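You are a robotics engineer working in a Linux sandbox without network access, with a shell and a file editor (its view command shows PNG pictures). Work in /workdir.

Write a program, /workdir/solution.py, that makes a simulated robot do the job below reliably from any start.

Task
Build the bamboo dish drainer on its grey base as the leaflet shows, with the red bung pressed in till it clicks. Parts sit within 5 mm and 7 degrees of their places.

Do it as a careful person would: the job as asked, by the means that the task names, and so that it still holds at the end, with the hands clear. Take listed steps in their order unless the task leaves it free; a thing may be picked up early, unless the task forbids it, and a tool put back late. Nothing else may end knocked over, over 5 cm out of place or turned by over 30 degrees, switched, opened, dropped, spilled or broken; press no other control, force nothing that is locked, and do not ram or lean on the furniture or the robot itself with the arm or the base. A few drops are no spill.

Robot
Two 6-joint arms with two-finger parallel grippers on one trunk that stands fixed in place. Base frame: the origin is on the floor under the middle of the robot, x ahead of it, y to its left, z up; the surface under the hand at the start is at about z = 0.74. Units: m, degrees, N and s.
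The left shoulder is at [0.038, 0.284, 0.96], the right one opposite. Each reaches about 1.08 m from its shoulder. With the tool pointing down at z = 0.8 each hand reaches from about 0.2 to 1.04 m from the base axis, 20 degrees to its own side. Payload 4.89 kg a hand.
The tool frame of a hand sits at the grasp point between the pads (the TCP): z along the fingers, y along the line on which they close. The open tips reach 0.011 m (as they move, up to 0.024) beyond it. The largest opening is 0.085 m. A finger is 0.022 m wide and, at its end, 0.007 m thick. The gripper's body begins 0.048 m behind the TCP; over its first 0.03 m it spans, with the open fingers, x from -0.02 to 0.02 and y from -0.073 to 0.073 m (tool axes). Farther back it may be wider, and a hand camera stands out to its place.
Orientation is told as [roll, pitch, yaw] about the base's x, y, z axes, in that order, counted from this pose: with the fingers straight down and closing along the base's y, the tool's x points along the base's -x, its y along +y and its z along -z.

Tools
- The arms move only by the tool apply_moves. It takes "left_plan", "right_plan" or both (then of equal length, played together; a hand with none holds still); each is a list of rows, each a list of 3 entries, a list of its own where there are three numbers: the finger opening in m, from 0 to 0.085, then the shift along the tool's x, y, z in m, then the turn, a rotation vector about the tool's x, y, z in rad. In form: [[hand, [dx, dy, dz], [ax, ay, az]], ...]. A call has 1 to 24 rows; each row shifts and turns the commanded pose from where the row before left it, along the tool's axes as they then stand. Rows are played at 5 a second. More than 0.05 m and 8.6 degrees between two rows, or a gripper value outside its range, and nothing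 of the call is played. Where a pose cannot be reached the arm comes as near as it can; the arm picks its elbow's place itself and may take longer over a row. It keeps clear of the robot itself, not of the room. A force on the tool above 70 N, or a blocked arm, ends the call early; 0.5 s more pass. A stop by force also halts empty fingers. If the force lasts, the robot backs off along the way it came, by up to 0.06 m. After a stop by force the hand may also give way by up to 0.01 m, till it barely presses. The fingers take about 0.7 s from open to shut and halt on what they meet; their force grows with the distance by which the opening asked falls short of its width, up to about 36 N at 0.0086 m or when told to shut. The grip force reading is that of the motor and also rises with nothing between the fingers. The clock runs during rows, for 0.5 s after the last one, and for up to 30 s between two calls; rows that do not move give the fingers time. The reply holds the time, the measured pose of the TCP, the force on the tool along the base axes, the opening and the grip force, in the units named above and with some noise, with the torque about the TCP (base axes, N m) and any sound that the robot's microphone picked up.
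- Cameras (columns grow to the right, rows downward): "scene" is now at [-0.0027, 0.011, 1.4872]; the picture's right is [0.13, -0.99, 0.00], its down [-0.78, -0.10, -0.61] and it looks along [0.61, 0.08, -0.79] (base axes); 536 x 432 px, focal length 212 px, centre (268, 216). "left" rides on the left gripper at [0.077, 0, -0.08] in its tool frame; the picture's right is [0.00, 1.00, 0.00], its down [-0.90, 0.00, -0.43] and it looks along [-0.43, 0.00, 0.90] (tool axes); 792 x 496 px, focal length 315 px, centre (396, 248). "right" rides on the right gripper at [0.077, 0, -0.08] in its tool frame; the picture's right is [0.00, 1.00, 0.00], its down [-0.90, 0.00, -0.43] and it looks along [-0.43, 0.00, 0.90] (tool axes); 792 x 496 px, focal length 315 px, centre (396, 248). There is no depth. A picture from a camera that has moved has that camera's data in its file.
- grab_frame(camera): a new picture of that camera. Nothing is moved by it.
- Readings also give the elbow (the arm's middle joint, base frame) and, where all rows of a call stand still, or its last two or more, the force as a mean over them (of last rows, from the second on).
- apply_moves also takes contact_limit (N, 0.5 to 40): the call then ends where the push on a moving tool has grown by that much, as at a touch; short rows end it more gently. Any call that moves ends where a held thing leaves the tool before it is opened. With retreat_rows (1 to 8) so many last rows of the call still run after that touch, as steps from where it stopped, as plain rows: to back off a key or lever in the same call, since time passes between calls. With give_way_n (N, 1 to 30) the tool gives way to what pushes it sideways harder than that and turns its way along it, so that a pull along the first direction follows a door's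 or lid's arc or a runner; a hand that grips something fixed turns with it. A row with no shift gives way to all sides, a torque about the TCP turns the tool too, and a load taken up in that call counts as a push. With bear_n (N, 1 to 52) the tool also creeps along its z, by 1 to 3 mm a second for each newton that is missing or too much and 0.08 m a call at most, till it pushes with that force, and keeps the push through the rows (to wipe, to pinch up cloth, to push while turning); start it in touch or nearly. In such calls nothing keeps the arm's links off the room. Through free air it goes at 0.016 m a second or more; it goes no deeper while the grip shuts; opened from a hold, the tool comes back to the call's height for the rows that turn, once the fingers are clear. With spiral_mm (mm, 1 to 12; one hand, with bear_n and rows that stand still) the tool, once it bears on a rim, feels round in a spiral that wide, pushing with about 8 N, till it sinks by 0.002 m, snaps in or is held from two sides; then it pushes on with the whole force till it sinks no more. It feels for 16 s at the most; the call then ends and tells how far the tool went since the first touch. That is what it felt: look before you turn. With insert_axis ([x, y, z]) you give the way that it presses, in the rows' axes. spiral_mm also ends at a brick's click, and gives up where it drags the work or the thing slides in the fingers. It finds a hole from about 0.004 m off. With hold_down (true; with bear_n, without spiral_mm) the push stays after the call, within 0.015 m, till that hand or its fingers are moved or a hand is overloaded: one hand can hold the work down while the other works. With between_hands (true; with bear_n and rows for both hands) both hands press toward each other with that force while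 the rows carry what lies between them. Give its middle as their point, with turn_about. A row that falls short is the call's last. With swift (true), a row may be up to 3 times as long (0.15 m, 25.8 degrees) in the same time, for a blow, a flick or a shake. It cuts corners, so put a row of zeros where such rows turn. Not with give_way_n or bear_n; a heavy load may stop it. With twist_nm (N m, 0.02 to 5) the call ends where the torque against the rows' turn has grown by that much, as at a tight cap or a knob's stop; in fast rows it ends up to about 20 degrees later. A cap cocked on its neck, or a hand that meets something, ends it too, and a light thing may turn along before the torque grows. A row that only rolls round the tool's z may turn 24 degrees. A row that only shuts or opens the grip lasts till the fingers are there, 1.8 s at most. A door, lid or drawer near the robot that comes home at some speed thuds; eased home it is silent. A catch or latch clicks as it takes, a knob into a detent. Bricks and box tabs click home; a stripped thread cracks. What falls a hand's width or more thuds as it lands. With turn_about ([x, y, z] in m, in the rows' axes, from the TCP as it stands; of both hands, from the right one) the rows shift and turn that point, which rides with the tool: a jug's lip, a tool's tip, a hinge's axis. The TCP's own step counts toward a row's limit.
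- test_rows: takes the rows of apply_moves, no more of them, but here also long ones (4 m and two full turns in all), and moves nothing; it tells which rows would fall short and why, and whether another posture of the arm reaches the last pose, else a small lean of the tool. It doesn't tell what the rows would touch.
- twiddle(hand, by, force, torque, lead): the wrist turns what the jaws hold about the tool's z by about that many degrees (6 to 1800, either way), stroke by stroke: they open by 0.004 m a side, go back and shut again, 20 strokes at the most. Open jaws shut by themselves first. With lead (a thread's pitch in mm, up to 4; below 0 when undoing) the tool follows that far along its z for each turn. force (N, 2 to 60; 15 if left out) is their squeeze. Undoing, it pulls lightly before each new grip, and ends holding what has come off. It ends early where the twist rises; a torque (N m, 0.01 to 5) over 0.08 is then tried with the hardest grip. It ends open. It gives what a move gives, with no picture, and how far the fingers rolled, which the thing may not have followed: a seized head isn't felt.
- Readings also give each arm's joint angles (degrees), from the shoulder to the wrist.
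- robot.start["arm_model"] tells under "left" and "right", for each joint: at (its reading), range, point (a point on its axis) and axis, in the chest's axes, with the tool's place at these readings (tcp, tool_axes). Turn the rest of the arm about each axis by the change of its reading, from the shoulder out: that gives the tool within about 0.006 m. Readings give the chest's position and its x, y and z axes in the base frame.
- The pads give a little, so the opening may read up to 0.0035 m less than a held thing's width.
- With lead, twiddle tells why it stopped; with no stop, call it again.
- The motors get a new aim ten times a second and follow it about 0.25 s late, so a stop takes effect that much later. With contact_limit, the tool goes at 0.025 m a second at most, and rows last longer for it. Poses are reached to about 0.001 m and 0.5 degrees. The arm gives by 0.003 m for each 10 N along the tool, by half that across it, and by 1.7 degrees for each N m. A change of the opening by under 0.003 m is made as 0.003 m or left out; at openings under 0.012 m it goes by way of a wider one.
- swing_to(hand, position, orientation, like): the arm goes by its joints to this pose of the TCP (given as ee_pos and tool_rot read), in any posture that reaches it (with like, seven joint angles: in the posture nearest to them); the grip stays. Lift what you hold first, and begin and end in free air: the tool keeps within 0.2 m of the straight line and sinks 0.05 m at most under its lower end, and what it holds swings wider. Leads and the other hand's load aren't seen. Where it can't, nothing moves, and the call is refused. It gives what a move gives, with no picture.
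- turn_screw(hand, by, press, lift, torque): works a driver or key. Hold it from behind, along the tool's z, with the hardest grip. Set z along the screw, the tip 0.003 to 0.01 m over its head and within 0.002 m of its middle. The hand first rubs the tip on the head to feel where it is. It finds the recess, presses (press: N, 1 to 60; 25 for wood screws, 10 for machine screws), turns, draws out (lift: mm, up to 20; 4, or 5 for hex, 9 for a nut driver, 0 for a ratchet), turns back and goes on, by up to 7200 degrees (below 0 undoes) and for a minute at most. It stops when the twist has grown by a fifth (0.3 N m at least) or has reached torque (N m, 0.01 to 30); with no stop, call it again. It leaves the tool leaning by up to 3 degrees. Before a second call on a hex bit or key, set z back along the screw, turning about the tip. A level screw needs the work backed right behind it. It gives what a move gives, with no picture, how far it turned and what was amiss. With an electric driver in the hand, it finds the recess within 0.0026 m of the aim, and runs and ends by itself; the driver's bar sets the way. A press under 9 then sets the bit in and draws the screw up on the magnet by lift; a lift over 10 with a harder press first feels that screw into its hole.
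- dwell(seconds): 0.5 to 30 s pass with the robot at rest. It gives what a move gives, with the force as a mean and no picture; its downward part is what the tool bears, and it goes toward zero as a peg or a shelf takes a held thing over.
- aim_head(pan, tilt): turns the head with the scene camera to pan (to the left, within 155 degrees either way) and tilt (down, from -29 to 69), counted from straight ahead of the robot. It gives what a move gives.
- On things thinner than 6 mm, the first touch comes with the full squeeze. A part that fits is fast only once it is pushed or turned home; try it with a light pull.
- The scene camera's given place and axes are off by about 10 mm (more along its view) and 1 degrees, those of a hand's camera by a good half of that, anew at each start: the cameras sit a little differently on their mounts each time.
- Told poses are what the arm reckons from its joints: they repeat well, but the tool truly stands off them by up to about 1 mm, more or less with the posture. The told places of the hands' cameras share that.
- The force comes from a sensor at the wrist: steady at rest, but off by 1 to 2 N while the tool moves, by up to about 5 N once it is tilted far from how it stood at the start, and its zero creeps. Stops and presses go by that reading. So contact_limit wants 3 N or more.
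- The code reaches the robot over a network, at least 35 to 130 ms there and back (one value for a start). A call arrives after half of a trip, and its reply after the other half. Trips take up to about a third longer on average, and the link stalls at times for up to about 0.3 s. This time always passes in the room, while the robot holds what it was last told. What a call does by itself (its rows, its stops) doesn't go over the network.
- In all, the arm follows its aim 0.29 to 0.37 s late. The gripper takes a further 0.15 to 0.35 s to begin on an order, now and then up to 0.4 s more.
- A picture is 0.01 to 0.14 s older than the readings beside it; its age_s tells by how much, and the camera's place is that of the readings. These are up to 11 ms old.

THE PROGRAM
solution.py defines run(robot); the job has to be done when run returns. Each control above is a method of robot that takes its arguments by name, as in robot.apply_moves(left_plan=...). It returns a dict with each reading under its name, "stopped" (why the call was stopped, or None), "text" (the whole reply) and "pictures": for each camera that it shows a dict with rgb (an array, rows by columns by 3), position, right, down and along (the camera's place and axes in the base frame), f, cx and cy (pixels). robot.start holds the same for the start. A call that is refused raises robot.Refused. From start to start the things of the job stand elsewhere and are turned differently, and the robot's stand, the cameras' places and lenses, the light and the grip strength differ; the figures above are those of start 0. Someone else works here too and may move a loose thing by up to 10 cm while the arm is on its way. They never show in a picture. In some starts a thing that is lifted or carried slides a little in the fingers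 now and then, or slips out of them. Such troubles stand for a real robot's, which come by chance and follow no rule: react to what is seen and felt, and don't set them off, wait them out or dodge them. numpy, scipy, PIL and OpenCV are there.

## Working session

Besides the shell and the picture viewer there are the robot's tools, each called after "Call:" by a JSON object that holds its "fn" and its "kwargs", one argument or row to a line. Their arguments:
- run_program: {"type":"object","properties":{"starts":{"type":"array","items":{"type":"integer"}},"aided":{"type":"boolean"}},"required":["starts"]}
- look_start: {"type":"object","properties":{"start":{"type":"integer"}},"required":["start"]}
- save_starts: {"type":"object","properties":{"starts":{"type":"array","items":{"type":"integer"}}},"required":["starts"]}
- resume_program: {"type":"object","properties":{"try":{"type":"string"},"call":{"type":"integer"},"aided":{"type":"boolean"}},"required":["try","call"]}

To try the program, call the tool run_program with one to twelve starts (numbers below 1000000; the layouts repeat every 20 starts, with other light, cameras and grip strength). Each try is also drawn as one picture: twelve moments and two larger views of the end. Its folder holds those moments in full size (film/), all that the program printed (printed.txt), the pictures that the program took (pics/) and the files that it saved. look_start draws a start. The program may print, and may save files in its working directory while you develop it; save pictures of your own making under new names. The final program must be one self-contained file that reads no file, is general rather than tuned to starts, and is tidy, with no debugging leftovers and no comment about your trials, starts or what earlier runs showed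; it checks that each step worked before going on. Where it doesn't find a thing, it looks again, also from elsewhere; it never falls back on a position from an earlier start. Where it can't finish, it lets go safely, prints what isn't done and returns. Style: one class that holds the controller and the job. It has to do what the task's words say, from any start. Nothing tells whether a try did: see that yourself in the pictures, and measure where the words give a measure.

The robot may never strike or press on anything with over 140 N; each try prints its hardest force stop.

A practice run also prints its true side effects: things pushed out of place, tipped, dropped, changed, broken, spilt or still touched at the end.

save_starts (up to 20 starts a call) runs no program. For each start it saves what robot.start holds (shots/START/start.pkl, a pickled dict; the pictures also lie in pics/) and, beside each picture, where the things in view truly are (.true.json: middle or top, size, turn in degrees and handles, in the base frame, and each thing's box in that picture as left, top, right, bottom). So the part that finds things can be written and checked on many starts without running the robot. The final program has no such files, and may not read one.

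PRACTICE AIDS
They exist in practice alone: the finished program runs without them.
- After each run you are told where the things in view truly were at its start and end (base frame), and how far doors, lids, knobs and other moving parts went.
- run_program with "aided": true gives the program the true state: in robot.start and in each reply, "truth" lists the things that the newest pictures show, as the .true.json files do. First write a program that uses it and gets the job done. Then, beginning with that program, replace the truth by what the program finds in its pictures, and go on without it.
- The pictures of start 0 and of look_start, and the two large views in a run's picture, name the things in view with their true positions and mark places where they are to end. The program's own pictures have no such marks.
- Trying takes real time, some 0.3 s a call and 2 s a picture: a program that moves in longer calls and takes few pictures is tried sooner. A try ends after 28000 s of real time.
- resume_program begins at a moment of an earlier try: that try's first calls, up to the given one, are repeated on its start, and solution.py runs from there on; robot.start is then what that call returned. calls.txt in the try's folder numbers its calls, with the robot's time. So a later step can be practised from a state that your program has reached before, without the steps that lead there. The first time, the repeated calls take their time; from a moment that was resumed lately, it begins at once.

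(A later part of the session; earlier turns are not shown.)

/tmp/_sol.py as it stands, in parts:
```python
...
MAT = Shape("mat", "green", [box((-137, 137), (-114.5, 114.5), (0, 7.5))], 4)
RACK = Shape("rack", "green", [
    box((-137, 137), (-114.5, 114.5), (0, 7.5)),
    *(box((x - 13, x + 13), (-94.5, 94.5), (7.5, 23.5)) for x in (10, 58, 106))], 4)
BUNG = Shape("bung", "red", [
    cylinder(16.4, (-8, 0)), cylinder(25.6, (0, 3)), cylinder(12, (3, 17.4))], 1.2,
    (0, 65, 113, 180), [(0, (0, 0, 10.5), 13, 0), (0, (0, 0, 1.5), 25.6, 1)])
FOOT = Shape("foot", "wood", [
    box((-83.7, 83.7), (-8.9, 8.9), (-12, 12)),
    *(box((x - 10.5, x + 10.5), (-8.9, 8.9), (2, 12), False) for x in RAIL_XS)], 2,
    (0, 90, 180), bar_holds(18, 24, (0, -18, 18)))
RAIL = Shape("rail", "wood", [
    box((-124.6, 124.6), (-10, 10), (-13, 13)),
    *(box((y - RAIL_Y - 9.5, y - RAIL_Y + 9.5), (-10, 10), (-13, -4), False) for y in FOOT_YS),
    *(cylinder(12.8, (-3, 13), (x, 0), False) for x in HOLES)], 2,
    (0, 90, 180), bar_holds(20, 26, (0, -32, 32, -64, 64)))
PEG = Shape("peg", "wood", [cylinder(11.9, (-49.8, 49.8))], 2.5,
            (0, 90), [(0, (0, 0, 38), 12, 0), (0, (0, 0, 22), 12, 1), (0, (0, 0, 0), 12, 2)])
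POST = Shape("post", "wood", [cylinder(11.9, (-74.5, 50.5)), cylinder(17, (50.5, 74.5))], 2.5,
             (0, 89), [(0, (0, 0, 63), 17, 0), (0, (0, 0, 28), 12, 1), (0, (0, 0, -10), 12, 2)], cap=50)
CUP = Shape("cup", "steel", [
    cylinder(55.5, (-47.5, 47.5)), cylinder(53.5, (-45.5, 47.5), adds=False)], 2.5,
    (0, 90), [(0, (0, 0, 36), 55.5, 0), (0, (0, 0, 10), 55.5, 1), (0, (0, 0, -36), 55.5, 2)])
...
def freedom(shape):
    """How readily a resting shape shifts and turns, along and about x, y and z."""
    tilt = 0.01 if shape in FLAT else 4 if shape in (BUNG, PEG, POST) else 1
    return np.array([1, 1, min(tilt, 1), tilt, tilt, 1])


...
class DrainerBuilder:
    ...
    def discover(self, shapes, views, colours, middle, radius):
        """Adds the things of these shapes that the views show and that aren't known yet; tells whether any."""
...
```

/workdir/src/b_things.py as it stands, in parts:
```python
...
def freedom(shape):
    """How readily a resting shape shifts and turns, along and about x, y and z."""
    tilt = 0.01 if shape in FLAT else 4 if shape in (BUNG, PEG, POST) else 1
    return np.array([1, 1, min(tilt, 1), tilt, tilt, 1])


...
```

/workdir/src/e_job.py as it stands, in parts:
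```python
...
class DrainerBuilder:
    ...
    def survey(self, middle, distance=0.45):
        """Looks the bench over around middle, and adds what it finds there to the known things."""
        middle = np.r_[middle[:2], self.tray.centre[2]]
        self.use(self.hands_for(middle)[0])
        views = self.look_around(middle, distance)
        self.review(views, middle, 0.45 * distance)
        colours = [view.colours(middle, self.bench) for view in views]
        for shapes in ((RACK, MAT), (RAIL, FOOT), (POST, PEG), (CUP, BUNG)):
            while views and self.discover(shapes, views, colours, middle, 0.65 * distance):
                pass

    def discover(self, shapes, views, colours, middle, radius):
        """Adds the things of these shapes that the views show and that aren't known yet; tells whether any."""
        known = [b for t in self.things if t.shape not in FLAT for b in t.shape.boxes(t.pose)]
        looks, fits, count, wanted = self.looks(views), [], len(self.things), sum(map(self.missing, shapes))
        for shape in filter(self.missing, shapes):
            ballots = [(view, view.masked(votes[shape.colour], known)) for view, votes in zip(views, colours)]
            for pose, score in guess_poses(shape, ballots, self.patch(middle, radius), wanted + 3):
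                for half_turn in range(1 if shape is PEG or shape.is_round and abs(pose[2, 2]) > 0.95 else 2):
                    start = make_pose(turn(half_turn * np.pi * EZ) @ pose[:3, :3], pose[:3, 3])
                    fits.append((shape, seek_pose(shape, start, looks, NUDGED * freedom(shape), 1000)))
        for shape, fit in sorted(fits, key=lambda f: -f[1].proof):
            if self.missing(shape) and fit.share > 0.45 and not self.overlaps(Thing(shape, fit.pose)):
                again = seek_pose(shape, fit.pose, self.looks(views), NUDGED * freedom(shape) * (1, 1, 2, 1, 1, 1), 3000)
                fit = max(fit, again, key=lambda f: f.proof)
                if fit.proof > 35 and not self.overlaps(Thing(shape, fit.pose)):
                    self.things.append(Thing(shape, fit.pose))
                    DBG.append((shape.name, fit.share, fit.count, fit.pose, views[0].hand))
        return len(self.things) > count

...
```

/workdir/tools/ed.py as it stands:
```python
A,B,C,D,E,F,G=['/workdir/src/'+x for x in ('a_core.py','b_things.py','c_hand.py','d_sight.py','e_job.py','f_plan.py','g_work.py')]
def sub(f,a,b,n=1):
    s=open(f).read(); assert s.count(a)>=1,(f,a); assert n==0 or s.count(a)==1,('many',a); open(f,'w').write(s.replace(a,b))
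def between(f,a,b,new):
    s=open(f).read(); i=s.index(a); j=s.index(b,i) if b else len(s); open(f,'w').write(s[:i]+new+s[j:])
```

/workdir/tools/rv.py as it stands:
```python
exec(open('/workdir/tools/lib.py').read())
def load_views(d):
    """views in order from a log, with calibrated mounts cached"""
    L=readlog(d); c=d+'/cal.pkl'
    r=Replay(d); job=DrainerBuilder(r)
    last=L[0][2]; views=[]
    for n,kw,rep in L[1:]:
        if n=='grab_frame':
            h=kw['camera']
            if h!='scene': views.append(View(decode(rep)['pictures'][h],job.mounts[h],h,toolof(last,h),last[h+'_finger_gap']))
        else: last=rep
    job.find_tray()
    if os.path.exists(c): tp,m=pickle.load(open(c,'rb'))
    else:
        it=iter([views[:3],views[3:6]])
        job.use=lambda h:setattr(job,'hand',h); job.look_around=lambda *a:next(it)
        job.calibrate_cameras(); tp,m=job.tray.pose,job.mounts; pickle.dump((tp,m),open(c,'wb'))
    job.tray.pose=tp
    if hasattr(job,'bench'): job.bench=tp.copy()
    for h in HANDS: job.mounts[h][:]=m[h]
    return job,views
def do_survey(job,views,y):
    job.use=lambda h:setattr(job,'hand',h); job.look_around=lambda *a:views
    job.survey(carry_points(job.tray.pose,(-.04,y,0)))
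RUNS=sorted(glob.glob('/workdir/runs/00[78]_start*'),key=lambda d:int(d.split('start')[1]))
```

View /workdir/v/a.png

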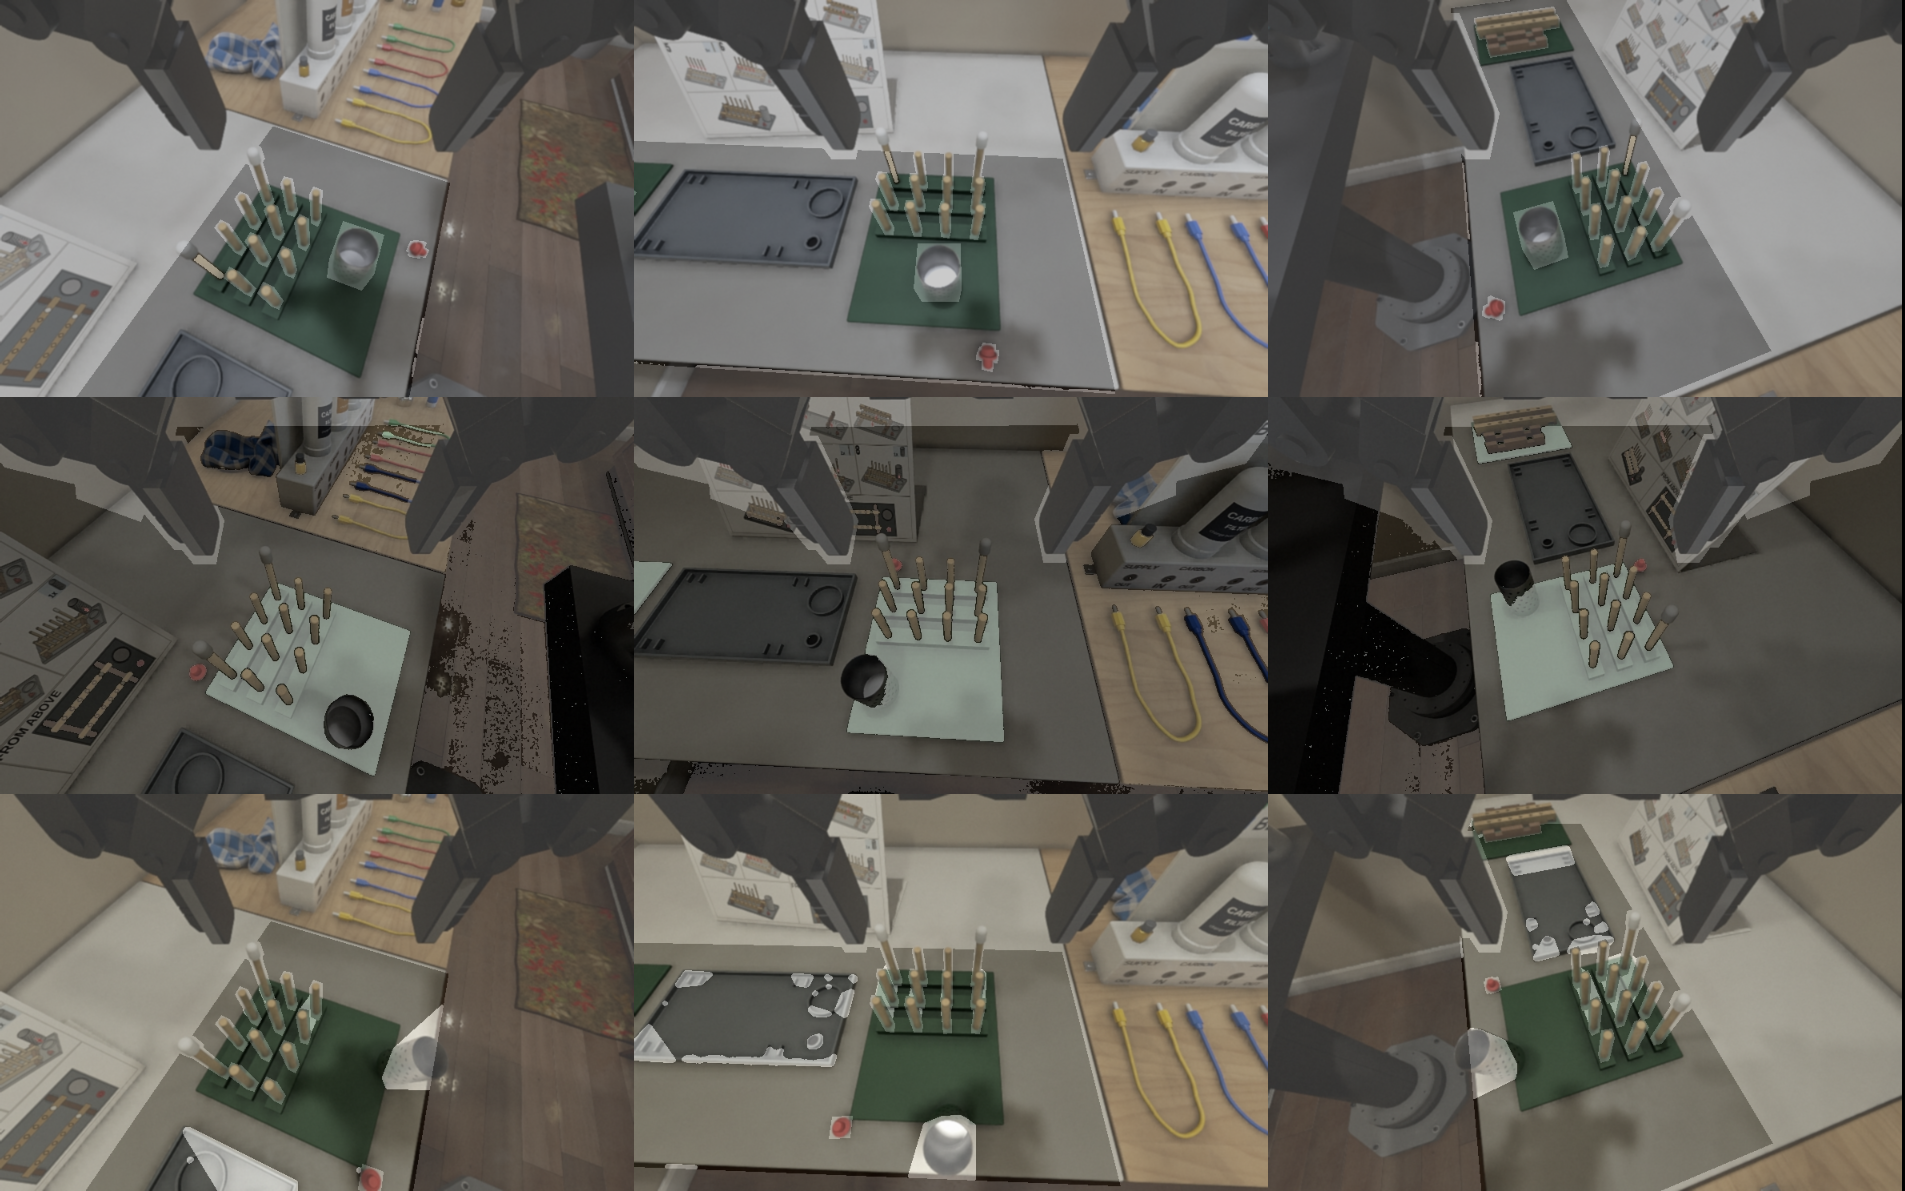

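```bash
cd /workdir && python3 - <<'EOF'
exec(open('tools/ed.py').read())
sub(B,'4 if shape in (BUNG, PEG, POST) else 1','4 if shape.is_round else 1')
sub(E,'''        for shapes in ((RACK, MAT), (RAIL, FOOT), (POST, PEG), (CUP, BUNG)):
            while views and self.discover(shapes, views, colours, middle, 0.65 * distance):
                pass
''','''        for shapes in ((RACK, MAT), (RAIL, FOOT), (POST, PEG), (CUP, BUNG)):
            misses = 0
            while views and misses < 2:
                misses += not self.discover(shapes, views, colours, middle, 0.65 * distance)
''')
sub(E,'NUDGED * freedom(shape) * (1, 1, 2, 1, 1, 1), 3000)','NUDGED * freedom(shape) * (1, 1, 2, 2, 2, 1), 6000)')
EOF
export OMP_NUM_THREADS=1 OPENBLAS_NUM_THREADS=1; (python3 /tmp/t.py 0 > /tmp/o0 & sleep 1; python3 /tmp/t.py 1 > /tmp/o1; wait); cat /tmp/o0 /tmp/o1 | sed 's/array//g'; cp /tmp/t.py tools/t_survey.py
```

```text
0 22 {} maxerr [0.27 0.76 2.08] {'mat': 0.91, 'rail': 0.97, 'foot': 0.97, 'rack': 0.8, 'post': 0.95, 'peg': 0.95, 'cup': 0.85, 'bung': 0.79}
     bung 0.79 569 [-197.29 -428.75   11.85] [-0.92 -0.03 -0.39] right
2 22 {} maxerr [0.58 0.58 1.11] {'mat': 0.78, 'rail': 0.95, 'foot': 0.96, 'rack': 0.88, 'peg': 0.97, 'post': 0.95, 'cup': 0.92, 'bung': 0.88}
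4 22 {} maxerr [1.07 0.47 1.54] {'mat': 0.88, 'rail': 0.97, 'foot': 0.98, 'rack': 0.8, 'peg': 0.93, 'post': 0.94, 'cup': 0.84, 'bung': 0.84}
12 22 {} maxerr [1.24 1.19 2.82] {'mat': 0.83, 'rail': 0.96, 'foot': 0.97, 'rack': 0.76, 'post': 0.96, 'peg': 0.91, 'cup': 0.82, 'bung': 0.76}
     bung 0.76 572 [  87.86 -460.6    10.75] [-0.03 -0.93 -0.37] right
16 23 {} maxerr [0.78 0.6  1.71] {'mat': 0.89, 'rail': 0.96, 'foot': 0.98, 'rack': 0.83, 'post': 0.98, 'peg': 0.95, 'cup': 0.84, 'bung': 0.9}
3 22 {} maxerr [1.   0.66 1.35] {'mat': 0.72, 'rail': 0.95, 'foot': 0.96, 'rack': 0.82, 'peg': 0.95, 'post': 0.97, 'cup': 0.87, 'bung': 0.92}
7 23 {} maxerr [ 10.35 150.07   1.81] {'mat': 0.89, 'rail': 0.93, 'foot': 0.96, 'post': 0.91, 'rack': 0.82, 'peg': 0.94, 'cup': 0.92, 'bung': 0.91}
15 21 {} maxerr [1.24 0.71 2.21] {'mat': 0.85, 'rail': 0.96, 'foot': 0.96, 'rack': 0.87, 'post': 0.98, 'peg': 0.93, 'cup': 0.89, 'bung': 0.9}
17 23 {} maxerr [0.45 1.02 1.41] {'mat': 0.91, 'rail': 0.97, 'foot': 0.98, 'rack': 0.85, 'post': 0.96, 'peg': 0.94, 'cup': 0.77, 'bung': 0.82}
     cup 0.77 764 [-183.8  -368.9    53.36] [-0.29 -0.    0.96] right
19 23 {} maxerr [0.88 0.52 1.34] {'mat': 0.9, 'rail': 0.99, 'foot': 0.98, 'rack': 0.84, 'post': 0.96, 'peg': 0.96, 'cup': 0.9, 'bung': 0.88}
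```

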